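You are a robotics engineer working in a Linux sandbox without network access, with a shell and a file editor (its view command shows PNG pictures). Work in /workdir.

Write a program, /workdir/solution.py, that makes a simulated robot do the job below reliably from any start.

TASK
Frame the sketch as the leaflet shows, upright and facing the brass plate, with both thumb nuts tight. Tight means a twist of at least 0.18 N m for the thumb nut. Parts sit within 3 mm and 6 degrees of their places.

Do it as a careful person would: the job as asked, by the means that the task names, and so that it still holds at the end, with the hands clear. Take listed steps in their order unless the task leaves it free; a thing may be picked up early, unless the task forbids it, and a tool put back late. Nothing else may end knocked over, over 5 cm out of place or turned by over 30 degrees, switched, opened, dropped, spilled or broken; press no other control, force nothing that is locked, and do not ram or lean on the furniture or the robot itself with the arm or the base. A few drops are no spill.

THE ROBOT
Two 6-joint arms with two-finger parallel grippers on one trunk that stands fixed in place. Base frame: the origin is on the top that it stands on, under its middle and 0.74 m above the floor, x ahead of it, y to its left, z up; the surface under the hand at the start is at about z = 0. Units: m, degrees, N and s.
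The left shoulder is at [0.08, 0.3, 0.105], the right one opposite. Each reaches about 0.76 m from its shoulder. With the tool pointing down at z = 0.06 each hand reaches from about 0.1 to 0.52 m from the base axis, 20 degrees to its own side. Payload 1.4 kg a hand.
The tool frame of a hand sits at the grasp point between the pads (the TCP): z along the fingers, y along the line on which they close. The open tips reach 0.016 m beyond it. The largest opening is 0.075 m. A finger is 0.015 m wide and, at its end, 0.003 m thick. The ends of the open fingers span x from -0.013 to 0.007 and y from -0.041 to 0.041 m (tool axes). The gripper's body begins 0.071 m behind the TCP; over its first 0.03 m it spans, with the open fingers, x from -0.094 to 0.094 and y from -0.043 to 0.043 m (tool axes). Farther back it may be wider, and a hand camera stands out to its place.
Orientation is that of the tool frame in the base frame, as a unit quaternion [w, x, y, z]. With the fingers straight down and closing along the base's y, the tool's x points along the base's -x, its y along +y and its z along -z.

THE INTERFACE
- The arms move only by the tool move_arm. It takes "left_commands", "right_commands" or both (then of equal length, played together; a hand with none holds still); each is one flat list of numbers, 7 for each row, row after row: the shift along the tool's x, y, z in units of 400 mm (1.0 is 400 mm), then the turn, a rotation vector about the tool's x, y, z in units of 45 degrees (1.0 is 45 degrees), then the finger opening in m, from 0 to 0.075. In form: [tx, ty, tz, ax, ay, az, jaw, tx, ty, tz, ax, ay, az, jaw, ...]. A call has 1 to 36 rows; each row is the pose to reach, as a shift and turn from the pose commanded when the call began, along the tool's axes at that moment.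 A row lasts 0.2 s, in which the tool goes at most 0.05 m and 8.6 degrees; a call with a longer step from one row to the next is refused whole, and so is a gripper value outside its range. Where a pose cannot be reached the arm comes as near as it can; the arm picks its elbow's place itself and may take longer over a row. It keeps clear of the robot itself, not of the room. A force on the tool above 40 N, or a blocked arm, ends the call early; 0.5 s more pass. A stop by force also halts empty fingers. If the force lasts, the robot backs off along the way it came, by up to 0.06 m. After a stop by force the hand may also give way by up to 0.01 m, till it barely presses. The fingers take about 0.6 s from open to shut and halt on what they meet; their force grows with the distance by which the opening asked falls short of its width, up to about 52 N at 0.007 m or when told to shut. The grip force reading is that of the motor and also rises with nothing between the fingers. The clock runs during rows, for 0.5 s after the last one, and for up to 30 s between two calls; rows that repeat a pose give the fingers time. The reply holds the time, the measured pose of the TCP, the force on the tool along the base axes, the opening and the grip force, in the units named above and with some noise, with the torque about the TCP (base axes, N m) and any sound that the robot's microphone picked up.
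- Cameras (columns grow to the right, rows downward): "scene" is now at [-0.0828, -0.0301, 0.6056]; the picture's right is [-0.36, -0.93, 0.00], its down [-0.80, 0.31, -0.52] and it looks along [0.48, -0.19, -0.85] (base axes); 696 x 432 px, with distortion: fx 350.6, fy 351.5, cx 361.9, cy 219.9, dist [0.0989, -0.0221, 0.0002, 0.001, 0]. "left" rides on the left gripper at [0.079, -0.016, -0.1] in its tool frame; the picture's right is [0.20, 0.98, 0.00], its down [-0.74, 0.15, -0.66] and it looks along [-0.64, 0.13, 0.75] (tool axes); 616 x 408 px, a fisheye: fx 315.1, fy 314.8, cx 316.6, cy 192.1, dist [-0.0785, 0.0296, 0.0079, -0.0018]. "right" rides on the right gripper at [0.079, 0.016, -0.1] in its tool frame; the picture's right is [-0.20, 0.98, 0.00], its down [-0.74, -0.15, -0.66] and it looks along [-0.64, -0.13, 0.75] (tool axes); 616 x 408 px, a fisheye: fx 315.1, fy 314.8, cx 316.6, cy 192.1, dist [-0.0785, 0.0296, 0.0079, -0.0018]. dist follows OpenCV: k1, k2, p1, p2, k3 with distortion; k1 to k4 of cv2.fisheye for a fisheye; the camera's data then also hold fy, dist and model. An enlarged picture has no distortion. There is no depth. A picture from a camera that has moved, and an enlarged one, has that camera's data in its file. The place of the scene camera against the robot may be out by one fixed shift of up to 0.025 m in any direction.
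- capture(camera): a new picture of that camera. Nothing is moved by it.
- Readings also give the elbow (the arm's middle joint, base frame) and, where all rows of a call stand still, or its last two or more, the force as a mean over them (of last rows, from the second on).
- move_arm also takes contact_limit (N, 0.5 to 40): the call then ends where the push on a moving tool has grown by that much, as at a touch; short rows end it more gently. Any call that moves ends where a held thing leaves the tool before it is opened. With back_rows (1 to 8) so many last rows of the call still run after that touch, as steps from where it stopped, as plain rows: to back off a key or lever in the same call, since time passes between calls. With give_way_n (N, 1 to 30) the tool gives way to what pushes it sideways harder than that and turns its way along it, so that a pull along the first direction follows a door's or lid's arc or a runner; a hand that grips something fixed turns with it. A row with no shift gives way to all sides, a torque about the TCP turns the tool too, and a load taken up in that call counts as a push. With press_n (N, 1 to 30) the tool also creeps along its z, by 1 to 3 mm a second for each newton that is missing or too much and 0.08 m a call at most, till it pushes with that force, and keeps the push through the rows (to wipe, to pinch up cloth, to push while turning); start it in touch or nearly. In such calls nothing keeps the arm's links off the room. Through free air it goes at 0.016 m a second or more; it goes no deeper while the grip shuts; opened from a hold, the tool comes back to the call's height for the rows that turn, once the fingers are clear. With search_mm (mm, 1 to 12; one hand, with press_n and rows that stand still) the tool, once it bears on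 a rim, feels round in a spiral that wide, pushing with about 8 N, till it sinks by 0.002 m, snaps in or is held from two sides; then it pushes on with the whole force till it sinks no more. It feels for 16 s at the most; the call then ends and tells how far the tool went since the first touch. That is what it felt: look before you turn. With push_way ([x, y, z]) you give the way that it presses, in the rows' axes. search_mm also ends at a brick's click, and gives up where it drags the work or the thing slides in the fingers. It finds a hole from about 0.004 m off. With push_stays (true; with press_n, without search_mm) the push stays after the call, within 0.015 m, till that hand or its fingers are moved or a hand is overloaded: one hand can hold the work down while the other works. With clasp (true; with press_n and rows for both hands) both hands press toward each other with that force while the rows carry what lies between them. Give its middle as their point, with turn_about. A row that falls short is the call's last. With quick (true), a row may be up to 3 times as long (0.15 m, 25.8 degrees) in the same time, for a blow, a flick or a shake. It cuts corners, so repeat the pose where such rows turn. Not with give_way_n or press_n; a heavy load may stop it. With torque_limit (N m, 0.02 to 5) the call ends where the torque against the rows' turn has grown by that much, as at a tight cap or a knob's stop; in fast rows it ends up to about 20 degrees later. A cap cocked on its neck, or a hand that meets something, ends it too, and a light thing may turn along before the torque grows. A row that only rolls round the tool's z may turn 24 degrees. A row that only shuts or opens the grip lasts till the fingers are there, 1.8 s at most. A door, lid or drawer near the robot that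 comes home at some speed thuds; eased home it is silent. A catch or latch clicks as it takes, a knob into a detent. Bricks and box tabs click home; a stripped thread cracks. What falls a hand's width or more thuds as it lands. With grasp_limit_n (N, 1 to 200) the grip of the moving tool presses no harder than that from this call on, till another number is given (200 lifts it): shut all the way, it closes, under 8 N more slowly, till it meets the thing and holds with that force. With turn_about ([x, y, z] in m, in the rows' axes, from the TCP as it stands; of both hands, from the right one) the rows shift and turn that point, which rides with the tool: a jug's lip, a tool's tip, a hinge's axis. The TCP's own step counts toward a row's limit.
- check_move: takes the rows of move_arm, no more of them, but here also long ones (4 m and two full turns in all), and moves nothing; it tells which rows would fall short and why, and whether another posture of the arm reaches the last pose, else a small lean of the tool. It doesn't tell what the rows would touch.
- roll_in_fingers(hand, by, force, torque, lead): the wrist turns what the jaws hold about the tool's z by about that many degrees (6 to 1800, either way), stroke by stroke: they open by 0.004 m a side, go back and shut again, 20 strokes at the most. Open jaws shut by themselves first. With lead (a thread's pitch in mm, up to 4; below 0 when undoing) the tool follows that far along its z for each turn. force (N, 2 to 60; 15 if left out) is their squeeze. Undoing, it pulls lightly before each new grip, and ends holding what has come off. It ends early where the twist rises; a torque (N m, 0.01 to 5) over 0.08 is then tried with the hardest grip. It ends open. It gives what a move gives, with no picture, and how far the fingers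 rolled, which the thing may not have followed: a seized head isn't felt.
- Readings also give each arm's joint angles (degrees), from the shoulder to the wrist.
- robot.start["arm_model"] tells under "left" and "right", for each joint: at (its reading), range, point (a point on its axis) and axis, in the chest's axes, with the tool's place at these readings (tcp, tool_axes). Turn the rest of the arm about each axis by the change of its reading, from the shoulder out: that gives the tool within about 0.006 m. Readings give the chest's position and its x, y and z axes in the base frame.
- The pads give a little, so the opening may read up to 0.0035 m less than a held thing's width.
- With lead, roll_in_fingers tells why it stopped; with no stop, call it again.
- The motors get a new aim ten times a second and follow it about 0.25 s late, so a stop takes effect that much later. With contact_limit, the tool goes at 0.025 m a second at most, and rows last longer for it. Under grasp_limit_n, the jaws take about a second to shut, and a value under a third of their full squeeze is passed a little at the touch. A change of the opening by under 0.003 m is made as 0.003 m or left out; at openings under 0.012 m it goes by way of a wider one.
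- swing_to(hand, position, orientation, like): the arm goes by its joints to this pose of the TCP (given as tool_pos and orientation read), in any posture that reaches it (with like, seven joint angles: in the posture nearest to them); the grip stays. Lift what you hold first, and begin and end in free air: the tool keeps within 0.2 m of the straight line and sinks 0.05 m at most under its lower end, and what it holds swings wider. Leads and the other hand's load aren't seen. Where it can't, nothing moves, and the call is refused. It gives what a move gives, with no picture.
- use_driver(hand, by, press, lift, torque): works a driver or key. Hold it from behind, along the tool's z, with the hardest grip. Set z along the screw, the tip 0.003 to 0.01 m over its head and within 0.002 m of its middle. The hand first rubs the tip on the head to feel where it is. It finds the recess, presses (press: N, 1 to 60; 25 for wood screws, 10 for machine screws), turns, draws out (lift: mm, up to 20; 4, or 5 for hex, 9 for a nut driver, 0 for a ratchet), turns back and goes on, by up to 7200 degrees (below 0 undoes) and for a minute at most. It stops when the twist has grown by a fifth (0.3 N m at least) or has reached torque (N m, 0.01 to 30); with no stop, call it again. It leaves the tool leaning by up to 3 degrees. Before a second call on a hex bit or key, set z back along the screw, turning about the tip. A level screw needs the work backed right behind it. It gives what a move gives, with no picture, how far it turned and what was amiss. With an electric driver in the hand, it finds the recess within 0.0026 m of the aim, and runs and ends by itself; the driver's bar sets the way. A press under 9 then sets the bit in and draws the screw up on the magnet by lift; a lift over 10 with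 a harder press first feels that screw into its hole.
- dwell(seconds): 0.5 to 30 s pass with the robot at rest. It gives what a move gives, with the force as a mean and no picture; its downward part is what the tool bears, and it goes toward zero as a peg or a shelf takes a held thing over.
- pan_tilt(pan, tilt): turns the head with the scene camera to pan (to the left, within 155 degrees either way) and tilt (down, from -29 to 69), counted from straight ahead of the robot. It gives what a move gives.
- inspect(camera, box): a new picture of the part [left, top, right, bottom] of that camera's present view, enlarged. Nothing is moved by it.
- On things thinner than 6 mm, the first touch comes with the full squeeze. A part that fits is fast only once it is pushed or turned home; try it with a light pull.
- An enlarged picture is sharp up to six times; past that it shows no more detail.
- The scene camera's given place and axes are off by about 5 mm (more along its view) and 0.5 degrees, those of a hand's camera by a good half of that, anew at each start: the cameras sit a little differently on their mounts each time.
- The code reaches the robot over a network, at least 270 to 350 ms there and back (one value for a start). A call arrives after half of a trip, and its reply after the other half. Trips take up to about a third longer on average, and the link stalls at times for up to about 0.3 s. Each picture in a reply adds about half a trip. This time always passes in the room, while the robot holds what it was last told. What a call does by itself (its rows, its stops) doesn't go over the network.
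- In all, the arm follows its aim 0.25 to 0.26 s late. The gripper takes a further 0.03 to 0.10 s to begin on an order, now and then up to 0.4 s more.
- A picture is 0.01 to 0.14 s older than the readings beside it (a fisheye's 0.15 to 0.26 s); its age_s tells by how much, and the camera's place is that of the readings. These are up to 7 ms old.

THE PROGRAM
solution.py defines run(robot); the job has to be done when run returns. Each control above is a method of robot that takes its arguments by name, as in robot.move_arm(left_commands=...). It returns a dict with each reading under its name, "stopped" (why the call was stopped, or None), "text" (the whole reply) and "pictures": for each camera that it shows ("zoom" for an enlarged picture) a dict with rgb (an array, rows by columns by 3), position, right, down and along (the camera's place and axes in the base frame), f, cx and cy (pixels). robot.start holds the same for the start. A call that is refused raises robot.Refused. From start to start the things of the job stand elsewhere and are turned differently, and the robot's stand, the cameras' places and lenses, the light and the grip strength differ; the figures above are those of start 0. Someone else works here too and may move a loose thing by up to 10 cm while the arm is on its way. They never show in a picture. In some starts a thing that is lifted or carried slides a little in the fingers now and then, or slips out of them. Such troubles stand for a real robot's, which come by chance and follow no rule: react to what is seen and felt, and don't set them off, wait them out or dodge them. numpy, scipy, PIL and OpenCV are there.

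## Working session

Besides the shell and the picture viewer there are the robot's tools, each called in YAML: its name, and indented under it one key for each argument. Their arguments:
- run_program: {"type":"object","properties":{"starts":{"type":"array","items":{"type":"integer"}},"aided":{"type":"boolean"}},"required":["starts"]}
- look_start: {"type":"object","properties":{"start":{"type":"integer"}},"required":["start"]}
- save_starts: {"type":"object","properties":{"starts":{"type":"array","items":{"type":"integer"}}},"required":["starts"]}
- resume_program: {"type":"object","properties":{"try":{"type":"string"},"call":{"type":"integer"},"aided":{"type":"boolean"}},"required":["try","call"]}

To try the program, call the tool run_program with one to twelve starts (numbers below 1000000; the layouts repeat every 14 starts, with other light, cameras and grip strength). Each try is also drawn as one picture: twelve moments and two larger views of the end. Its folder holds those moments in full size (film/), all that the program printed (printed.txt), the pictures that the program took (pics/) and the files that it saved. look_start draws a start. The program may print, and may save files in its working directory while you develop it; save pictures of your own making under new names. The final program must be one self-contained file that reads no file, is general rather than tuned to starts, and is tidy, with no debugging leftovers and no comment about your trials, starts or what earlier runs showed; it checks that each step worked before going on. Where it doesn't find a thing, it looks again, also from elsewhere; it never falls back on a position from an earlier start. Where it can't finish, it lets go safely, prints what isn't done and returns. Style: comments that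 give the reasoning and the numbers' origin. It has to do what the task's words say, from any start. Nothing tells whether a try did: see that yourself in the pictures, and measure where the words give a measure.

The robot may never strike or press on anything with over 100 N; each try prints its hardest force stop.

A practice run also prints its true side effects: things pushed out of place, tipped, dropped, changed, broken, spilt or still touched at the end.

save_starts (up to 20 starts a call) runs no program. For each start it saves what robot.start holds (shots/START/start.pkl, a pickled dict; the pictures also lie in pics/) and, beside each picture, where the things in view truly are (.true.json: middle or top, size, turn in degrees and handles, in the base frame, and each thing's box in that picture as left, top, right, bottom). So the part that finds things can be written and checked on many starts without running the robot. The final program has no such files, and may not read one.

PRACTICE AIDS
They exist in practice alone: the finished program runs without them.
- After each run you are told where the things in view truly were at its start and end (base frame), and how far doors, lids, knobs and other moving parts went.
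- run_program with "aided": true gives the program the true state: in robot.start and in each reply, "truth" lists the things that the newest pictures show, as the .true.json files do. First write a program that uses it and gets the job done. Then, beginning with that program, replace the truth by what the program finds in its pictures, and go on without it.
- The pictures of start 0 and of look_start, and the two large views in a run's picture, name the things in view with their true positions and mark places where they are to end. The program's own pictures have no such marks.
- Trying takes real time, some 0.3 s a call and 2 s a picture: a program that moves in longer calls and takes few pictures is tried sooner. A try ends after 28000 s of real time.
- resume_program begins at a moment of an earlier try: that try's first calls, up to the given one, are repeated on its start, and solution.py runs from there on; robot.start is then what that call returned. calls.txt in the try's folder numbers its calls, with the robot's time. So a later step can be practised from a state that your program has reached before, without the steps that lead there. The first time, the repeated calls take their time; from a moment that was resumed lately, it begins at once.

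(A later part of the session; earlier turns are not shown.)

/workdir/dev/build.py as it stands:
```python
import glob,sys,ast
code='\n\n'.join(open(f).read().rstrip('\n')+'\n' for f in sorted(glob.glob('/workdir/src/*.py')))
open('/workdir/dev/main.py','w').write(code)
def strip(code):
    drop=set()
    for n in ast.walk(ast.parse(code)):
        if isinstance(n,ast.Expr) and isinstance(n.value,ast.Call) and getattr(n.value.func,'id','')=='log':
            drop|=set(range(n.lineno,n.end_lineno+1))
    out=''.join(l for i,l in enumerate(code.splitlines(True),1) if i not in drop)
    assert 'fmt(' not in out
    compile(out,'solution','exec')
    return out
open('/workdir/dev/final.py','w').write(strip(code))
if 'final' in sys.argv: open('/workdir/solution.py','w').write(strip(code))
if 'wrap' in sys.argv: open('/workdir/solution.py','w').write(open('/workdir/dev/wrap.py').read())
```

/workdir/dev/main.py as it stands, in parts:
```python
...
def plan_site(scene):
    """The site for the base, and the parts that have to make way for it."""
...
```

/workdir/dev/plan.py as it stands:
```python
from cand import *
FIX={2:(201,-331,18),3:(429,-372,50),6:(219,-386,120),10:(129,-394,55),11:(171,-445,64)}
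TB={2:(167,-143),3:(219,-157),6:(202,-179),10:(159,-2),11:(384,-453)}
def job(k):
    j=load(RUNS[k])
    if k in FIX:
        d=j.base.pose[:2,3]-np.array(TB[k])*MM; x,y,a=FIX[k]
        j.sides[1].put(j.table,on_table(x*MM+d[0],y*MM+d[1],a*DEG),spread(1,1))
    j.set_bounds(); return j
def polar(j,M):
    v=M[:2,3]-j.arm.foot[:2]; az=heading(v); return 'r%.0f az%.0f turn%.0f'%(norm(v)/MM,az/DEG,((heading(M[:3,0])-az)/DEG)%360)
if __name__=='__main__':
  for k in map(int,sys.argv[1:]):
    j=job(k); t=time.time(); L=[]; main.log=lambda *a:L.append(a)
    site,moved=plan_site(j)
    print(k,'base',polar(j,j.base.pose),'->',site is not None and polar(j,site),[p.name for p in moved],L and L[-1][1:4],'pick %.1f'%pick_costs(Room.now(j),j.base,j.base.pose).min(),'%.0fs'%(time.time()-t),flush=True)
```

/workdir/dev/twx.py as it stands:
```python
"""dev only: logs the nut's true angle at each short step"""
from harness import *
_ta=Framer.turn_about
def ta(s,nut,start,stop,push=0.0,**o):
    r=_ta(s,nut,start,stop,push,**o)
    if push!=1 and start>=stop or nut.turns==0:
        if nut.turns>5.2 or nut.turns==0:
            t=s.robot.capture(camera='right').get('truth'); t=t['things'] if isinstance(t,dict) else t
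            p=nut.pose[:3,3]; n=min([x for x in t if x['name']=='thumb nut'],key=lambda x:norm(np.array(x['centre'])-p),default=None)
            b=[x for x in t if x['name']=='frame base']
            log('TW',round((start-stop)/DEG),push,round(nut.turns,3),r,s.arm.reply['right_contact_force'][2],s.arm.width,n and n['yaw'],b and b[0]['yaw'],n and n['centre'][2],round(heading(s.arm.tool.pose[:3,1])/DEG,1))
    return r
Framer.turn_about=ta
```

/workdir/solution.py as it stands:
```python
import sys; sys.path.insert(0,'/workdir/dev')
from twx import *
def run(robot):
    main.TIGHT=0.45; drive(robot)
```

```bash
cd /workdir && cat src/10_geometry* | sed -n 60,147p; sed -n 57,66p runs/068_start192/log.txt | cut -c1-220; sed -n 60,70p runs/068_start192/calls.txt | cut -c1-200
```

```text
    out[:3, :3] = out[3:, 3:] = R
    out[:3, 3:] = np.cross(M[:3, 3], R.T).T
    return out


def on_table(x, y, yaw):
    return shift(x, y) @ spin(2, yaw)


def heading(v):
    return np.arctan2(v[..., 1], v[..., 0])


def norm(v):
    return np.linalg.norm(v, axis=-1)


def box_corners(lo, hi):
    return np.array(list(itertools.product(*zip(lo, hi))), float)


# ---------------------------------------------------------------- the arm's geometry
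# Link lengths and ranges are those of robot.start["arm_model"], with the joints renamed
# (turn, shoulder, elbow, wrist pitch, wrist yaw, roll) and the left arm's mirrored signs undone.

FOOT = {"left": (0.06, 0.3, 0.105), "right": (0.06, -0.3, 0.105)}
LINKS = [((0, 0, 0), 2), ((0.02, 0, 0), 1), ((0, 0, 0.264), 1),
         ((-0.06, 0, 0.245), 1), ((0, 0, 0.074), 0), ((0, 0, 0), 2)]
TCP = np.array([0.044, 0, 0.1663])
Q_LOW = np.array([-148, -88, 26, -88, -88, -118]) * DEG   # elbow: 12 degrees short of straight
Q_HIGH = np.array([148, 118, 175, 88, 88, 118]) * DEG
DOWN = spin(1, np.pi)                                     # fingers down, the camera toward -x


def link_frames(hand, q):
    """Frames of the six links and of the tool, (..., 7, 4, 4)."""
    q, M, frames = np.asarray(q), shift(*FOOT[hand]), []
    for i, (offset, axis) in enumerate(LINKS):
        M = M @ shift(*offset) @ spin(axis, q[..., i])
        frames.append(M)
    return np.stack(frames + [M @ shift(*TCP)], -3)


def forward(hand, q):
    return link_frames(hand, q)[..., 6, :, :]


def inverse(hand, M):
    """Joint angles (elbow up) for tool poses; out of reach gives a straight elbow, which is out of range."""
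    wrist = M[..., :3, 3] - M[..., :3, :3] @ TCP - FOOT[hand]
    turn = heading(wrist)
    R = spin(2, -turn) @ M
    pitch = np.arctan2(R[..., 0, 2], R[..., 2, 2]) % (2 * np.pi)
    yaw = np.arcsin(np.clip(-R[..., 1, 2], -1, 1))
    roll = np.arctan2(R[..., 1, 0], R[..., 1, 1])
    out = norm(wrist[..., :2]) - 0.02 - 0.074 * np.sin(pitch)
    up = wrist[..., 2] - 0.074 * np.cos(pitch)
    a, b = 0.264, np.hypot(0.245, 0.06)
    bend = np.arccos(np.clip((out ** 2 + up ** 2 - a * a - b * b) / (2 * a * b), -1, 1))
    shoulder = np.arctan2(out, up) - np.arctan2(b * np.sin(bend), a + b * np.cos(bend))
    elbow = bend + np.arctan2(0.06, 0.245)
    return np.stack([turn, shoulder, elbow, pitch - shoulder - elbow, yaw, roll], -1)


def range_left(q):
    """How far the tightest joint is from its end."""
    return np.minimum(q - Q_LOW, Q_HIGH - q).min(-1)


def joint_axes(frames):
    return np.stack([frames[..., i, :3, axis] for i, (_, axis) in enumerate(LINKS)], -2)


def joint_twists(frames):
    """6x6: how each joint moves what lies beyond it, as a small move about the origin."""
    axes = joint_axes(frames)
    return np.hstack([np.cross(frames[:6, :3, 3], axes), axes]).T


def gravity_load(frames):
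    """Rough torque of the arm's own weight on each joint (N m); only its trend matters."""
    places, axes = frames[..., :3, 3], joint_axes(frames)
    load = np.zeros(axes.shape[:-1])
    for link, mass in ((1, 1.4), (2, 1.0), (3, 0.8), (5, 0.9)):
        middle = (places[..., link, :] + places[..., link + 1, :]) / 2
        torque = np.cross(middle[..., None, :] - places[..., :link + 1, :], -9.81 * mass * EZ)
        load[..., :link + 1] += (torque * axes[..., :link + 1, :]).sum(-1)
    return load
[59 120s] plan 1.7507574216017054 [ 0.  0. 82.] [  0. 152.   0.] None
[61 123s]    see right side True n597 q0.82 s5 c0.95 [4.  1.5 1.1] [0.  0.4 0.5]
[63 126s] down [ 1.2 -0.1  1.6] [-0.1  0.2 -0.1]
[64 128s]    see right side True n560 q0.80 s2 c1.00 [-0.1 -0.6  0.5] [-0.   0.   0.1]
[65 129s] width 0.0353 56.5
[67 133s]    WIDER right side ['q0.67 n442', 'q0.69 n440']
[67 133s]    see right side True n440 q0.69 s18 c0.88 [  5.7   0.6 -14.7] [ 0.  -4.4 -0.1]
[67 133s] TROUBLE a pose is out of reach
[69 136s]    see scene base True n393 q0.93 s0 c0.96 [-0. -0.  0.] [0. 0. 0.]
[70 137s]    see scene rack True n360 q0.92 s0 c0.28 [-0. -0.  0.] [ 0. -0. -0.]
60 104.6 s move_arm
61 105.0 s inspect
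62 108.2 s move_arm
63 111.8 s move_arm
64 112.2 s inspect
65 114.7 s move_arm
66 118.4 s move_arm
67 118.8 s inspect
68 123.4 s move_arm
69 123.8 s inspect
70 124.5 s inspect
```

```bash
cd /workdir/dev && export OMP_NUM_THREADS=1 OPENBLAS_NUM_THREADS=1; cat > /tmp/p2.py <<'E'
import sys; sys.path.insert(0,'/workdir/dev')
from plan import *
extra=float(sys.argv[1])*MM
main.SIDE_RISE+=extra
for k in range(14):
    j=job(k); t=time.time(); L=[]; main.log=lambda *a:L.append(a)
    site,moved=plan_site(j)
    print(k,'base',polar(j,j.base.pose),'->',site is not None and polar(j,site),[p.name for p in moved],L and L[-1][1:4],flush=True)
E
cd /workdir; (python /tmp/p2.py 0 > /tmp/o1 2>&1 & python /tmp/p2.py 20 > /tmp/o2 2>&1; wait); cat /tmp/o1 | sed 's/np.float64//g'; echo; cat /tmp/o2 | sed 's/np.float64//g'
```

```text
0 base r262 az40 turn232 -> r290 az54 turn204 ['side'] ((13.5), (28.3), (6.9))
1 base r265 az43 turn227 -> r265 az43 turn227 [] ((8.4), (16.7), (0.0))
2 base r192 az55 turn41 -> r290 az66 turn156 ['thumb nut'] ((12.6), (30.7), (7.1))
3 base r213 az42 turn243 -> r290 az72 turn168 [] ((17.3), (26.0), (6.8))
4 base r164 az31 turn238 -> r290 az66 turn204 [] ((17.5), (31.1), (4.5))
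5 base r187 az6 turn171 -> r305 az66 turn156 ['top rail'] ((15.0), (33.3), (9.3))
6 base r193 az38 turn236 -> r290 az60 turn204 ['top rail'] ((16.6), (25.6), (9.6))
7 base r192 az71 turn291 -> r305 az72 turn204 [] ((8.4), (18.3), (3.5))
8 base r210 az57 turn160 -> r275 az66 turn156 [] ((9.5), (17.0), (4.0))
9 base r182 az-75 turn282 -> r305 az66 turn168 [] ((16.7), (25.0), (8.7))
10 base r313 az71 turn222 -> r313 az71 turn222 [] ((9.5), (29.5), (0.0))
11 base r356 az-26 turn282 -> r290 az42 turn204 ['top rail'] ((13.4), (20.2), (8.4))
12 base r169 az34 turn237 -> r260 az54 turn216 ['side'] ((14.4), (22.1), (7.1))
13 base r233 az56 turn204 -> r290 az60 turn204 [] ((9.7), (17.6), (3.9))

0 base r262 az40 turn232 -> r262 az40 turn232 [] ((14.5), (30.2), (0.0))
1 base r265 az43 turn227 -> r265 az43 turn227 [] ((8.6), (17.1), (0.0))
2 base r192 az55 turn41 -> r305 az66 turn168 ['thumb nut'] ((12.9), (31.0), (7.6))
3 base r213 az42 turn243 -> r290 az72 turn168 [] ((17.5), (27.1), (6.8))
4 base r164 az31 turn238 -> r290 az66 turn204 [] ((17.9), (31.4), (4.5))
5 base r187 az6 turn171 -> r305 az66 turn156 ['top rail'] ((15.3), (34.1), (9.3))
6 base r193 az38 turn236 -> r305 az66 turn216 ['top rail'] ((18.3), (28.9), (8.2))
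7 base r192 az71 turn291 -> r320 az72 turn192 [] ((8.6), (18.4), (3.6))
8 base r210 az57 turn160 -> r290 az66 turn156 [] ((9.6), (17.0), (4.1))
9 base r182 az-75 turn282 -> r305 az66 turn168 [] ((17.1), (25.6), (8.7))
10 base r313 az71 turn222 -> r290 az72 turn204 [] ((11.8), (30.8), (3.7))
11 base r356 az-26 turn282 -> r290 az42 turn204 ['top rail'] ((13.7), (20.5), (8.4))
12 base r169 az34 turn237 -> r260 az54 turn216 ['side'] ((15.8), (24.7), (7.1))
13 base r233 az56 turn204 -> r290 az60 turn204 [] ((9.7), (17.7), (3.9))
```

```bash
cd /workdir && python dev/build.py wrap && cat solution.py && cat dev/sm dev/tw2
```

```text
import sys; sys.path.insert(0,'/workdir/dev')
from harness import *
import resource
def run(robot):
    drive(robot); log('RSS',resource.getrusage(resource.RUSAGE_SELF).ru_maxrss//1024)
#!/bin/bash
# summary of a run: sm RUN
for d in /workdir/runs/$1_start*; do echo "== $(basename $d): $(grep -E 'STEP' $d/log.txt | sed -E 's/\[([0-9]+) ([0-9]+)s\] STEP (.*)/\1/' | tr '\n' ' ') $(tail -1 $d/log.txt | cut -c1-14)"; grep -E "SABOT|TROUBLE|UNFIN|CRASH|DONE|move_arm \|" $d/log.txt | cut -c1-${2:-170} | uniq -f2 -c | head -${3:-14}; done
#!/bin/bash
for d in /workdir/runs/$1*; do grep "turned" $d/log.txt | awk -v n=$(basename $d) 'BEGIN{printf "%s ",n}{gsub(/[\[\],]/,""); if ($4==0 && p>0.14) printf "%s,%s,%s (%s) t%s| ", ppp,pp, p, f,$5; ppp=pp; pp=p; p=$8; f=$11} END{print ""}'; done
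```

run_program:
  starts: [200,201,202,203,204,205,206,207,208,209,210]
  aided: true

```text
start 200: the program ran to its end; ended at 1848 s after 863 calls; force stops 0; side effects: none; picture: runs/069_start200/film.png
truly, at the start (base frame, m): frame base middle [0.195, -0.215, 0.073], turned -91.0 degrees; frame side middle [0.004, -0.403, 0.051], turned -155.0 degrees; frame side middle [0.42, -0.218, 0.051], turned -141.0 degrees; ball and cone sketch middle [0.368, -0.342, 0.053], turned -89.0 degrees; window mount middle [0.328, -0.343, 0.053], turned -89.0 degrees; acrylic pane middle [0.288, -0.343, 0.053], turned -89.0 degrees; top rail middle [0.319, -0.024, 0.007], turned -65.0 degrees; thumb nut middle [0.282, -0.489, 0.009], turned 106.0 degrees; manikin thigh middle [0.351, 0.325, 0.05], turned -90.0 degrees; manikin chest middle [0.351, 0.21, 0.05], turned -90.0 degrees; manikin shin middle [0.288, 0.325, 0.05], turned -90.0 degrees; sheet rack middle [0.325, -0.343, 0.012], turned -89.0 degrees; manikin forearm middle [0.281, 0.247, 0.052], turned -90.0 degrees; peg board middle [0.283, 0.25, 0.021], turned -90.0 degrees; manikin forearm middle [0.281, 0.177, 0.052], turned -90.0 degrees; framing leaflet middle [0.589, -0.28, 0.133], turned -90.0 degrees
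truly, at the end (base frame, m): frame base middle [0.164, -0.031, 0.073], turned -90.0 degrees; frame side middle [0.165, -0.107, 0.067], turned -91.0 degrees; frame side middle [0.164, 0.045, 0.067], turned 91.0 degrees; ball and cone sketch middle [0.176, -0.031, 0.068], turned -90.0 degrees; window mount middle [0.165, -0.031, 0.068], turned -90.0 degrees; acrylic pane middle [0.153, -0.032, 0.068], turned -90.0 degrees; top rail middle [0.165, -0.032, 0.125], turned -90.0 degrees; thumb nut middle [0.163, 0.048, 0.141], turned -169.0 degrees; thumb nut middle [0.165, -0.11, 0.141], turned 79.0 degrees; manikin thigh middle [0.351, 0.325, 0.05], turned -90.0 degrees; manikin chest middle [0.351, 0.21, 0.05], turned -90.0 degrees; manikin shin middle [0.288, 0.325, 0.05], turned -90.0 degrees; manikin forearm middle [0.281, 0.247, 0.052], turned -90.0 degrees; peg board middle [0.283, 0.25, 0.021], turned -90.0 degrees; manikin forearm middle [0.281, 0.177, 0.052], turned -90.0 degrees; manikin upper arm middle [0.213, 0.213, 0.033], turned -90.0 degrees

start 201: the program ran to its end; ended at 1811 s after 816 calls; force stops 0; side effects: none; picture: runs/069_start201/film.png
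truly, at the start (base frame, m): frame base middle [0.241, -0.283, 0.073], turned 177.0 degrees; frame side middle [0.33, -0.489, 0.051], turned 134.0 degrees; frame side middle [0.216, -0.111, 0.051], turned 35.0 degrees; ball and cone sketch middle [0.383, -0.116, 0.053], turned -81.0 degrees; window mount middle [0.343, -0.122, 0.053], turned -81.0 degrees; acrylic pane middle [0.304, -0.129, 0.053], turned -81.0 degrees; top rail middle [0.26, 0.055, 0.007], turned 3.0 degrees; thumb nut middle [0.421, -0.37, 0.009], turned 178.0 degrees; manikin chest middle [0.351, 0.31, 0.05], turned -90.0 degrees; manikin forearm middle [0.281, 0.277, 0.052], turned -90.0 degrees; manikin forearm middle [0.281, 0.347, 0.052], turned -90.0 degrees; manikin thigh middle [0.351, 0.425, 0.05], turned -90.0 degrees; peg board middle [0.283, 0.35, 0.021], turned -90.0 degrees; manikin shin middle [0.288, 0.425, 0.05], turned -90.0 degrees; manikin upper arm middle [0.213, 0.313, 0.033], turned -90.0 degrees; sheet rack middle [0.341, -0.122, 0.012], turned -81.0 degrees
truly, at the end (base frame, m): frame base middle [0.142, -0.043, 0.073], turned -138.0 degrees; frame side middle [0.198, 0.007, 0.067], turned 43.0 degrees; frame side middle [0.085, -0.094, 0.067], turned -139.0 degrees; ball and cone sketch middle [0.15, -0.051, 0.068], turned -138.0 degrees; window mount middle [0.142, -0.044, 0.068], turned -138.0 degrees; acrylic pane middle [0.135, -0.035, 0.068], turned -138.0 degrees; top rail middle [0.141, -0.043, 0.125], turned 42.0 degrees; thumb nut middle [0.083, -0.096, 0.141], turned -138.0 degrees; thumb nut middle [0.2, 0.01, 0.141], turned 123.0 degrees; manikin chest middle [0.351, 0.31, 0.05], turned -90.0 degrees; manikin forearm middle [0.281, 0.277, 0.052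], turned -90.0 degrees; manikin forearm middle [0.281, 0.347, 0.052], turned -90.0 degrees; manikin thigh middle [0.351, 0.425, 0.05], turned -90.0 degrees; peg board middle [0.283, 0.35, 0.021], turned -90.0 degrees; manikin shin middle [0.288, 0.425, 0.05], turned -90.0 degrees; manikin upper arm middle [0.213, 0.313, 0.033], turned -90.0 degrees

start 202: the program ran to its end; ended at 1684 s after 803 calls; force stops 0; side effects: none; picture: runs/069_start202/film.png
truly, at the start (base frame, m): frame base middle [0.202, -0.179, 0.073], turned -87.0 degrees; frame side middle [0.219, -0.386, 0.051], turned 120.0 degrees; frame side middle [0.282, -0.356, 0.051], turned -87.0 degrees; ball and cone sketch middle [0.37, -0.124, 0.053], turned -93.0 degrees; window mount middle [0.33, -0.122, 0.053], turned -93.0 degrees; acrylic pane middle [0.29, -0.12, 0.053], turned -93.0 degrees; top rail middle [0.231, 0.046, 0.007], turned -162.0 degrees; thumb nut middle [0.363, -0.361, 0.009], turned 43.0 degrees; thumb nut middle [0.096, -0.126, 0.009], turned -74.0 degrees; manikin chest middle [0.301, 0.26, 0.05], turned -90.0 degrees; manikin thigh middle [0.301, 0.375, 0.05], turned -90.0 degrees; framing leaflet middle [0.551, -0.222, 0.133], turned -97.0 degrees; manikin forearm middle [0.231, 0.297, 0.052], turned -90.0 degrees; manikin shin middle [0.238, 0.375, 0.05], turned -90.0 degrees; manikin forearm middle [0.231, 0.227, 0.052], turned -90.0 degrees; peg board middle [0.233, 0.3, 0.021], turned -90.0 degrees
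truly, at the end (base frame, m): frame base middle [0.186, -0.043, 0.073], turned -86.0 degrees; frame side middle [0.192, -0.119, 0.067], turned -87.0 degrees; frame side middle [0.181, 0.032, 0.067], turned 95.0 degrees; ball and cone sketch middle [0.197, -0.043, 0.068], turned -86.0 degrees; window mount middle [0.186, -0.044, 0.068], turned -86.0 degrees; acrylic pane middle [0.175, -0.044, 0.068], turned -86.0 degrees; top rail middle [0.186, -0.044, 0.125], turned -86.0 degrees; thumb nut middle [0.18, 0.035, 0.141], turned 110.0 degrees; thumb nut middle [0.192, -0.122, 0.141], turned -148.0 degrees; manikin chest middle [0.301, 0.26, 0.05], turned -90.0 degrees; manikin thigh middle [0.301, 0.375, 0.05], turned -90.0 degrees; manikin forearm middle [0.231, 0.297, 0.052], turned -90.0 degrees; manikin shin middle [0.238, 0.375, 0.05], turned -90.0 degrees; manikin forearm middle [0.231, 0.227, 0.052], turned -90.0 degrees; peg board middle [0.233, 0.3, 0.021], turned -90.0 degrees; manikin leaflet middle [0.519, 0.49, 0.133], turned -90.0 degrees

start 203: the program ran to its end; ended at 1862 s after 933 calls; force stops 0; side effects: none; picture: runs/069_start203/film.png
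truly, at the start (base frame, m): frame base middle [0.128, -0.119, 0.073], turned 2.0 degrees; frame side middle [0.241, -0.263, 0.051], turned 152.0 degrees; frame side middle [0.42, -0.328, 0.051], turned 4.0 degrees; ball and cone sketch middle [0.434, -0.106, 0.053], turned -108.0 degrees; window mount middle [0.396, -0.093, 0.053], turned -108.0 degrees; acrylic pane middle [0.358, -0.081, 0.053], turned -108.0 degrees; top rail middle [0.342, 0.107, 0.007], turned -41.0 degrees; thumb nut middle [0.27, -0.136, 0.009], turned -8.0 degrees; manikin chest middle [0.351, 0.31, 0.05], turned -90.0 degrees; manikin forearm middle [0.281, 0.277, 0.052], turned -90.0 degrees; manikin forearm middle [0.281, 0.347, 0.052], turned -90.0 degrees; manikin thigh middle [0.351, 0.425, 0.05], turned -90.0 degrees; peg board middle [0.283, 0.35, 0.021], turned -90.0 degrees; manikin shin middle [0.288, 0.425, 0.05], turned -90.0 degrees; manikin upper arm middle [0.213, 0.313, 0.033], turned -90.0 degrees; sheet rack middle [0.394, -0.093, 0.012], turned -108.0 degrees
truly, at the end (base frame, m): frame base middle [0.149, -0.031, 0.073], turned -84.0 degrees; frame side middle [0.156, -0.107, 0.067], turned -84.0 degrees; frame side middle [0.142, 0.045, 0.067], turned 95.0 degrees; ball and cone sketch middle [0.16, -0.029, 0.068], turned -85.0 degrees; window mount middle [0.149, -0.031, 0.068], turned -85.0 degrees; acrylic pane middle [0.139, -0.032, 0.068], turned -85.0 degrees; top rail middle [0.149, -0.03, 0.125], turned -85.0 degrees; thumb nut middle [0.142, 0.047, 0.141], turned 11.0 degrees; thumb nut middle [0.157, -0.11, 0.141], turned -34.0 degrees; manikin chest middle [0.351, 0.31, 0.05], turned -90.0 degrees; manikin forearm middle [0.281, 0.277, 0.052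], turned -90.0 degrees; manikin forearm middle [0.281, 0.347, 0.052], turned -90.0 degrees; manikin thigh middle [0.351, 0.425, 0.05], turned -90.0 degrees; peg board middle [0.283, 0.35, 0.021], turned -90.0 degrees; manikin shin middle [0.288, 0.425, 0.05], turned -90.0 degrees; manikin upper arm middle [0.213, 0.313, 0.033], turned -90.0 degrees

start 204: the program ran to its end; ended at 1578 s after 688 calls; force stops 0; side effects: none; picture: runs/069_start204/film.png
truly, at the start (base frame, m): frame base middle [0.174, -0.122, 0.073], turned -144.0 degrees; frame side middle [0.363, -0.299, 0.051], turned 34.0 degrees; frame side middle [0.424, -0.243, 0.051], turned 13.0 degrees; ball and cone sketch middle [0.411, -0.089, 0.053], turned -87.0 degrees; window mount middle [0.371, -0.091, 0.053], turned -87.0 degrees; acrylic pane middle [0.331, -0.094, 0.053], turned -87.0 degrees; top rail middle [0.264, 0.147, 0.007], turned -9.0 degrees; thumb nut middle [0.235, -0.301, 0.009], turned -58.0 degrees; thumb nut middle [0.292, -0.272, 0.009], turned 122.0 degrees; manikin chest middle [0.351, 0.41, 0.05], turned -90.0 degrees; manikin forearm middle [0.281, 0.377, 0.052], turned -90.0 degrees; manikin forearm middle [0.281, 0.447, 0.052], turned -90.0 degrees; framing leaflet middle [0.575, -0.176, 0.133], turned -87.0 degrees; peg board middle [0.283, 0.45, 0.021], turned -90.0 degrees; sheet rack middle [0.369, -0.092, 0.012], turned -87.0 degrees; manikin upper arm middle [0.213, 0.413, 0.033], turned -90.0 degrees
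truly, at the end (base frame, m): frame base middle [0.17, -0.047, 0.073], turned -138.0 degrees; frame side middle [0.114, -0.097, 0.067], turned -138.0 degrees; frame side middle [0.227, 0.004, 0.067], turned 42.0 degrees; ball and cone sketch middle [0.177, -0.055, 0.068], turned -138.0 degrees; window mount middle [0.17, -0.047, 0.068], turned -138.0 degrees; acrylic pane middle [0.163, -0.039, 0.068], turned -138.0 degrees; top rail middle [0.17, -0.046, 0.125], turned 42.0 degrees; thumb nut middle [0.111, -0.099, 0.141], turned -7.0 degrees; thumb nut middle [0.229, 0.006, 0.141], turned 129.0 degrees; manikin chest middle [0.351, 0.41, 0.05], turned -90.0 degrees; manikin forearm middle [0.281, 0.377, 0.052], turned -90.0 degrees; manikin forearm middle [0.281, 0.447, 0.052], turned -90.0 degrees; peg board middle [0.283, 0.45, 0.021], turned -90.0 degrees; manikin upper arm middle [0.213, 0.413, 0.033], turned -90.0 degrees; manikin thigh middle [0.351, 0.525, 0.05], turned -90.0 degrees; manikin shin middle [0.288, 0.525, 0.05], turned -90.0 degrees

start 205: the program ran to its end; ended at 1659 s after 742 calls; force stops 0; side effects: none; picture: runs/069_start205/film.png
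truly, at the start (base frame, m): frame base middle [0.098, -0.477, 0.073], turned -154.0 degrees; frame side middle [0.227, -0.316, 0.051], turned -16.0 degrees; frame side middle [0.405, -0.376, 0.051], turned 152.0 degrees; ball and cone sketch middle [0.431, -0.246, 0.053], turned -84.0 degrees; window mount middle [0.391, -0.25, 0.053], turned -84.0 degrees; acrylic pane middle [0.352, -0.254, 0.053], turned -84.0 degrees; top rail middle [0.263, -0.06, 0.007], turned 52.0 degrees; thumb nut middle [0.285, -0.249, 0.009], turned 156.0 degrees; thumb nut middle [0.284, -0.392, 0.009], turned 85.0 degrees; manikin thigh middle [0.351, 0.325, 0.05], turned -90.0 degrees; manikin chest middle [0.351, 0.21, 0.05], turned -90.0 degrees; sheet rack middle [0.389, -0.25, 0.012], turned -84.0 degrees; manikin shin middle [0.288, 0.325, 0.05], turned -90.0 degrees; manikin forearm middle [0.281, 0.247, 0.052], turned -90.0 degrees; peg board middle [0.283, 0.25, 0.021], turned -90.0 degrees; manikin forearm middle [0.281, 0.177, 0.052], turned -90.0 degrees
truly, at the end (base frame, m): frame base middle [0.261, -0.114, 0.073], turned -111.0 degrees; frame side middle [0.234, -0.185, 0.067], turned -112.0 degrees; frame side middle [0.288, -0.043, 0.067], turned 70.0 degrees; ball and cone sketch middle [0.272, -0.117, 0.068], turned -111.0 degrees; window mount middle [0.261, -0.113, 0.068], turned -111.0 degrees; acrylic pane middle [0.251, -0.11, 0.068], turned -111.0 degrees; top rail middle [0.261, -0.114, 0.125], turned 69.0 degrees; thumb nut middle [0.233, -0.188, 0.141], turned -166.0 degrees; thumb nut middle [0.288, -0.04, 0.141], turned 141.0 degrees; manikin thigh middle [0.351, 0.325, 0.05], turned -90.0 degrees; manikin chest middle [0.351, 0.21, 0.05],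 turned -90.0 degrees; manikin shin middle [0.288, 0.325, 0.05], turned -90.0 degrees; manikin forearm middle [0.281, 0.247, 0.052], turned -90.0 degrees; peg board middle [0.283, 0.25, 0.021], turned -90.0 degrees; manikin forearm middle [0.281, 0.177, 0.052], turned -90.0 degrees; manikin upper arm middle [0.213, 0.213, 0.033], turned -90.0 degrees

start 206: the program ran to its end; ended at 1730 s after 745 calls; force stops 0; side effects: none; picture: runs/069_start206/film.png
truly, at the start (base frame, m): frame base middle [0.159, -0.002, 0.073], turned -68.0 degrees; frame side middle [0.129, -0.394, 0.051], turned 55.0 degrees; frame side middle [0.179, -0.459, 0.051], turned -10.0 degrees; ball and cone sketch middle [0.403, -0.247, 0.053], turned -85.0 degrees; window mount middle [0.368, -0.25, 0.053], turned -85.0 degrees; acrylic pane middle [0.328, -0.253, 0.053], turned -85.0 degrees; top rail middle [0.292, -0.04, 0.007], turned -98.0 degrees; thumb nut middle [0.255, -0.284, 0.009], turned 93.0 degrees; thumb nut middle [0.278, -0.416, 0.009], turned 83.0 degrees; manikin chest middle [0.351, 0.26, 0.05], turned -90.0 degrees; manikin thigh middle [0.351, 0.375, 0.05], turned -90.0 degrees; sheet rack middle [0.366, -0.25, 0.012], turned -85.0 degrees; manikin forearm middle [0.281, 0.297, 0.052], turned -90.0 degrees; manikin forearm middle [0.281, 0.227, 0.052], turned -90.0 degrees; manikin shin middle [0.288, 0.375, 0.05], turned -90.0 degrees; peg board middle [0.283, 0.3, 0.021], turned -90.0 degrees
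truly, at the end (base frame, m): frame base middle [0.157, -0.002, 0.073], turned -69.0 degrees; frame side middle [0.184, -0.073, 0.067], turned -70.0 degrees; frame side middle [0.13, 0.069, 0.067], turned 112.0 degrees; ball and cone sketch middle [0.168, 0.002, 0.068], turned -69.0 degrees; window mount middle [0.157, -0.002, 0.068], turned -69.0 degrees; acrylic pane middle [0.147, -0.006, 0.068], turned -69.0 degrees; top rail middle [0.157, -0.002, 0.125], turned -69.0 degrees; thumb nut middle [0.185, -0.076, 0.141], turned 173.0 degrees; thumb nut middle [0.129, 0.072, 0.141], turned 179.0 degrees; manikin chest middle [0.351, 0.26, 0.05], turned -90.0 degrees; manikin thigh middle [0.351, 0.375, 0.05], turned -90.0 degrees; manikin forearm middle [0.281, 0.297, 0.052], turned -90.0 degrees; manikin shin middle [0.288, 0.375, 0.05], turned -90.0 degrees; manikin forearm middle [0.281, 0.227, 0.052], turned -90.0 degrees; peg board middle [0.283, 0.3, 0.021], turned -90.0 degrees; manikin upper arm middle [0.213, 0.263, 0.033], turned -90.0 degrees

start 207: the program ran to its end; ended at 1658 s after 852 calls; force stops 0; side effects: none; picture: runs/069_start207/film.png
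truly, at the start (base frame, m): frame base middle [0.378, -0.45, 0.073], turned -101.0 degrees; frame side middle [0.249, -0.407, 0.051], turned 87.0 degrees; frame side middle [0.171, -0.445, 0.051], turned 64.0 degrees; ball and cone sketch middle [0.415, -0.197, 0.053], turned -107.0 degrees; window mount middle [0.382, -0.186, 0.053], turned -107.0 degrees; acrylic pane middle [0.344, -0.175, 0.053], turned -107.0 degrees; top rail middle [0.131, -0.124, 0.007], turned 21.0 degrees; thumb nut middle [0.216, -0.243, 0.009], turned 114.0 degrees; thumb nut middle [0.27, -0.493, 0.009], turned 30.0 degrees; manikin thigh middle [0.351, 0.325, 0.05], turned -90.0 degrees; manikin chest middle [0.351, 0.21, 0.05], turned -90.0 degrees; manikin shin middle [0.288, 0.325, 0.05], turned -90.0 degrees; manikin forearm middle [0.281, 0.247, 0.052], turned -90.0 degrees; peg board middle [0.283, 0.25, 0.021], turned -90.0 degrees; manikin forearm middle [0.281, 0.177, 0.052], turned -90.0 degrees; manikin upper arm middle [0.213, 0.213, 0.033], turned -90.0 degrees
truly, at the end (base frame, m): frame base middle [0.25, -0.088, 0.073], turned -108.0 degrees; frame side middle [0.272, -0.015, 0.067], turned 72.0 degrees; frame side middle [0.226, -0.16, 0.067], turned -108.0 degrees; ball and cone sketch middle [0.26, -0.091, 0.068], turned -108.0 degrees; window mount middle [0.25, -0.088, 0.068], turned -108.0 degrees; acrylic pane middle [0.238, -0.084, 0.068], turned -108.0 degrees; top rail middle [0.249, -0.088, 0.125], turned 72.0 degrees; thumb nut middle [0.226, -0.163, 0.141], turned -178.0 degrees; thumb nut middle [0.274, -0.012, 0.141], turned 117.0 degrees; manikin thigh middle [0.351, 0.325, 0.05], turned -90.0 degrees; manikin chest middle [0.351, 0.21,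 0.05], turned -90.0 degrees; manikin shin middle [0.288, 0.325, 0.05], turned -90.0 degrees; manikin forearm middle [0.281, 0.247, 0.052], turned -90.0 degrees; peg board middle [0.283, 0.25, 0.021], turned -90.0 degrees; manikin forearm middle [0.281, 0.177, 0.052], turned -90.0 degrees; manikin upper arm middle [0.213, 0.213, 0.033], turned -90.0 degrees

start 208: the program ran to its end; ended at 1362 s after 550 calls; force stops 1, the hardest at 40 N; side effects: none; picture: runs/069_start208/film.png
truly, at the start (base frame, m): frame base middle [0.201, -0.204, 0.073], turned -89.0 degrees; frame side middle [0.221, -0.051, 0.051], turned 113.0 degrees; frame side middle [0.108, -0.141, 0.051], turned -176.0 degrees; ball and cone sketch middle [0.377, -0.148, 0.053], turned -93.0 degrees; window mount middle [0.337, -0.147, 0.053], turned -93.0 degrees; acrylic pane middle [0.297, -0.145, 0.053], turned -93.0 degrees; top rail middle [0.168, 0.085, 0.007], turned 21.0 degrees; thumb nut middle [0.356, -0.273, 0.009], turned -49.0 degrees; thumb nut middle [0.26, -0.418, 0.009], turned 142.0 degrees; manikin chest middle [0.301, 0.26, 0.05], turned -90.0 degrees; manikin thigh middle [0.301, 0.375, 0.05], turned -90.0 degrees; manikin forearm middle [0.231, 0.297, 0.052], turned -90.0 degrees; manikin shin middle [0.238, 0.375, 0.05], turned -90.0 degrees; manikin forearm middle [0.231, 0.227, 0.052], turned -90.0 degrees; sheet rack middle [0.335, -0.147, 0.012], turned -93.0 degrees; peg board middle [0.233, 0.3, 0.021], turned -90.0 degrees
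truly, at the end (base frame, m): frame base middle [0.159, -0.184, 0.083], turned -102.0 degrees; frame side middle [0.178, -0.106, 0.072], turned -151.0 degrees; frame side middle [0.108, -0.141, 0.051], turned -176.0 degrees; ball and cone sketch middle [0.406, -0.149, 0.053], turned -82.0 degrees; window mount middle [0.366, -0.155, 0.053], turned -82.0 degrees; acrylic pane middle [0.327, -0.16, 0.053], turned -82.0 degrees; top rail middle [0.168, 0.085, 0.007], turned 21.0 degrees; thumb nut middle [0.356, -0.273, 0.009], turned -49.0 degrees; manikin chest middle [0.301, 0.26, 0.05], turned -90.0 degrees; manikin thigh middle [0.301, 0.375, 0.05], turned -90.0 degrees; manikin forearm middle [0.231, 0.297, 0.052], turned -90.0 degrees; manikin shin middle [0.238, 0.375, 0.05], turned -90.0 degrees; manikin forearm middle [0.231, 0.227, 0.052], turned -90.0 degrees; peg board middle [0.233, 0.3, 0.021], turned -90.0 degrees; manikin leaflet middle [0.519, 0.49, 0.133], turned -90.0 degrees; sheet rack middle [0.363, -0.155, 0.012], turned -82.0 degrees

start 209: the program ran to its end; ended at 1516 s after 675 calls; force stops 0; side effects: none; picture: runs/069_start209/film.png
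truly, at the start (base frame, m): frame base middle [0.19, -0.1, 0.073], turned -99.0 degrees; frame side middle [0.329, -0.316, 0.051], turned -21.0 degrees; frame side middle [0.389, -0.367, 0.051], turned -34.0 degrees; ball and cone sketch middle [0.384, -0.115, 0.053], turned -73.0 degrees; window mount middle [0.346, -0.126, 0.053], turned -73.0 degrees; acrylic pane middle [0.308, -0.138, 0.053], turned -73.0 degrees; top rail middle [0.247, 0.132, 0.007], turned 163.0 degrees; thumb nut middle [0.1, -0.073, 0.009], turned 51.0 degrees; thumb nut middle [0.281, -0.276, 0.009], turned 174.0 degrees; manikin chest middle [0.301, 0.36, 0.05], turned -90.0 degrees; framing leaflet middle [0.552, -0.213, 0.133], turned -88.0 degrees; manikin forearm middle [0.231, 0.327, 0.052], turned -90.0 degrees; manikin forearm middle [0.231, 0.397, 0.052], turned -90.0 degrees; sheet rack middle [0.344, -0.127, 0.012], turned -73.0 degrees; manikin thigh middle [0.301, 0.475, 0.05], turned -90.0 degrees; peg board middle [0.233, 0.4, 0.021], turned -90.0 degrees
truly, at the end (base frame, m): frame base middle [0.201, -0.043, 0.073], turned -97.0 degrees; frame side middle [0.21, 0.032, 0.067], turned 83.0 degrees; frame side middle [0.192, -0.119, 0.067], turned -98.0 degrees; ball and cone sketch middle [0.212, -0.045, 0.068], turned -97.0 degrees; window mount middle [0.201, -0.043, 0.068], turned -97.0 degrees; acrylic pane middle [0.19, -0.041, 0.068], turned -97.0 degrees; top rail middle [0.201, -0.043, 0.125], turned -97.0 degrees; thumb nut middle [0.192, -0.122, 0.141], turned 28.0 degrees; thumb nut middle [0.21, 0.035, 0.141], turned -119.0 degrees; manikin chest middle [0.301, 0.36, 0.05], turned -90.0 degrees; manikin forearm middle [0.231, 0.327, 0.052], turned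 -90.0 degrees; manikin forearm middle [0.231, 0.397, 0.052], turned -90.0 degrees; manikin thigh middle [0.301, 0.475, 0.05], turned -90.0 degrees; peg board middle [0.233, 0.4, 0.021], turned -90.0 degrees; manikin shin middle [0.238, 0.475, 0.05], turned -90.0 degrees; sheet rack middle [0.344, -0.127, 0.012], turned -73.0 degrees

start 210: the program ran to its end; ended at 1746 s after 827 calls; force stops 0; side effects: none; picture: runs/069_start210/film.png
truly, at the start (base frame, m): frame base middle [0.248, -0.14, 0.073], turned -89.0 degrees; frame side middle [0.163, -0.452, 0.051], turned -73.0 degrees; frame side middle [0.151, -0.144, 0.018], turned 126.0 degrees; ball and cone sketch middle [0.419, -0.072, 0.053], turned -84.0 degrees; window mount middle [0.379, -0.076, 0.053], turned -84.0 degrees; acrylic pane middle [0.34, -0.08, 0.053], turned -84.0 degrees; top rail middle [0.186, 0.103, 0.007], turned -9.0 degrees; thumb nut middle [0.113, -0.113, 0.009], turned -145.0 degrees; thumb nut middle [0.361, -0.305, 0.009], turned 15.0 degrees; manikin chest middle [0.351, 0.31, 0.05], turned -90.0 degrees; manikin forearm middle [0.281, 0.277, 0.052], turned -90.0 degrees; manikin forearm middle [0.281, 0.347, 0.052], turned -90.0 degrees; manikin thigh middle [0.351, 0.425, 0.05], turned -90.0 degrees; peg board middle [0.283, 0.35, 0.021], turned -90.0 degrees; manikin shin middle [0.288, 0.425, 0.05], turned -90.0 degrees; manikin upper arm middle [0.213, 0.313, 0.033], turned -90.0 degrees
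truly, at the end (base frame, m): frame base middle [0.198, -0.088, 0.073], turned -109.0 degrees; frame side middle [0.222, -0.016, 0.067], turned 72.0 degrees; frame side middle [0.174, -0.16, 0.067], turned -109.0 degrees; ball and cone sketch middle [0.209, -0.092, 0.068], turned -109.0 degrees; window mount middle [0.198, -0.088, 0.068], turned -109.0 degrees; acrylic pane middle [0.188, -0.084, 0.068], turned -109.0 degrees; top rail middle [0.198, -0.087, 0.125], turned 71.0 degrees; thumb nut middle [0.173, -0.163, 0.141], turned 109.0 degrees; thumb nut middle [0.223, -0.013, 0.141], turned 41.0 degrees; manikin chest middle [0.351, 0.31, 0.05], turned -90.0 degrees; manikin forearm middle [0.281, 0.277, 0.052], turned -90.0 degrees; manikin forearm middle [0.281, 0.347, 0.052], turned -90.0 degrees; manikin thigh middle [0.351, 0.425, 0.05], turned -90.0 degrees; peg board middle [0.283, 0.35, 0.021], turned -90.0 degrees; manikin shin middle [0.288, 0.425, 0.05], turned -90.0 degrees; manikin upper arm middle [0.213, 0.313, 0.033], turned -90.0 degrees
```

```bash
cd /workdir && dev/sm 069 150 10; dev/tw2 069
```

```text
== 069_start200: 24 52 146 249 296 334 362 396 488 639 729  [863 1298s] RS
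      1 [861 1296s] DONE
== 069_start201: 24 101 170 227 257 287 323 350 435 598 678  [816 1310s] RS
      1 [814 1309s] DONE
== 069_start202: 23 92 164 228 266 305 336 367 443 594 663  [803 1232s] RS
      1 [802 1231s] DONE
== 069_start203: 23 70 161 245 273 303 338 384 510 646 796  [933 1367s] RS
      1 [39 293s] TROUBLE no clear way for the arm
      1 [731 1121s] TROUBLE the thumb nut isn't where it was
      1 [931 1365s] DONE
== 069_start204: 22 47 84 133 169 208 245 280 356 497 554  [688 1174s] RS
      1 [686 1172s] DONE
== 069_start205: 24 91 158 262 297 329 362 396 439 580 607  [742 1293s] RS
      1 [207 558s] TROUBLE a pose is out of reach
      1 [741 1292s] DONE
== 069_start206: 24 29 125 215 252 293 326 363 421 580 617  [745 1231s] RS
      1 [65 290s] TROUBLE a pose is out of reach
      1 [118 370s] move_arm | stopped in row 24 (right hand): the held thing left the tool; the comm [0.1341, 0.0625, 0.2321] | right joints allow a turn abou
      1 [118 370s] TROUBLE stopped in row 24 (right hand): the held thing left the tool; the commanded pose is now the measured one
      1 [744 1230s] DONE
== 069_start207: 26 137 259 325 357 394 429 466 536 663 714  [852 1265s] RS
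      1 [850 1262s] DONE
== 069_start208: 23  [550 1380s] RS
      1 [50 289s] TROUBLE the base isn't where it was
      1 [80 375s] TROUBLE the fingers didn't get down to the base
      1 [123 459s] move_arm | stopped in row 1 (right hand): the force on the tool passed its limit  [0.1966, -0.0388, 0.089] | right joints allow a turn abou
      1 [123 459s] TROUBLE stopped in row 1 (right hand): the force on the tool passed its limit at 40 N (the readings are from after the stop); the commanded
      1 [218 810s] TROUBLE the base isn't to be seen
      1 [289 904s] TROUBLE the base isn't where it was
      1 [366 981s] TROUBLE the side isn't where it was
      2 [460 1191s] TROUBLE the base isn't to be seen
      1 [549 1378s] UNFINISHED too many setbacks
== 069_start209: 22 48 98 151 183 222 257 300 370 513 548  [675 1149s] RS
      1 [674 1148s] DONE
== 069_start210: 24 65 157 212 249 283 317 429 467 617 658  [827 1299s] RS
      1 [803 1274s] TROUBLE the thumb nut doesn't get tight
      1 [825 1297s] DONE
069_start200 0.22,0.36,0.31 (13.4) t6.04| 0.11,0.21,0.45 (15.6) t5.96| 
069_start201 0.05,0.01,0.47 (6.9) t6.46| 0.03,0.19,0.5 (14.0) t5.78| 
069_start202 0.25,0.36,0.46 (16.7) t5.83| 0.11,0.35,0.55 (15.4) t5.78| 
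069_start203 0.24,0.39,0.5 (13.6) t5.96| 0.21,0.26,0.38 (15.5) t5.67| -0.03,0.08,0.32 (8.1) t6.14| 
069_start204 0.17,0.31,0.39 (14.1) t6.03| 0.12,0.26,0.48 (15.6) t5.78| 
069_start205 0.11,0.28,0.4 (15.5) t5.83| 0.19,0.3,0.54 (17.1) t5.78| 
069_start206 0.36,0.18,0.29 (16.1) t5.78| 0.11,0.29,0.46 (16.2) t5.67| 
069_start207 0.14,0.31,0.39 (16.4) t5.67| 0.12,0.22,0.36 (15.5) t5.67| -0.01,0.07,0.39 (8.0) t6.14| 
069_start208 
069_start209 0.25,0.38,0.48 (18.0) t5.83| 0.23,0.27,0.54 (16.1) t5.67| 
069_start210 0.16,0.33,0.39 (17.5) t5.83| 0.03,0.12,0.23 (8.3) t6.04| 0.18,0.32,0.45 (15.9) t6.1| 
```

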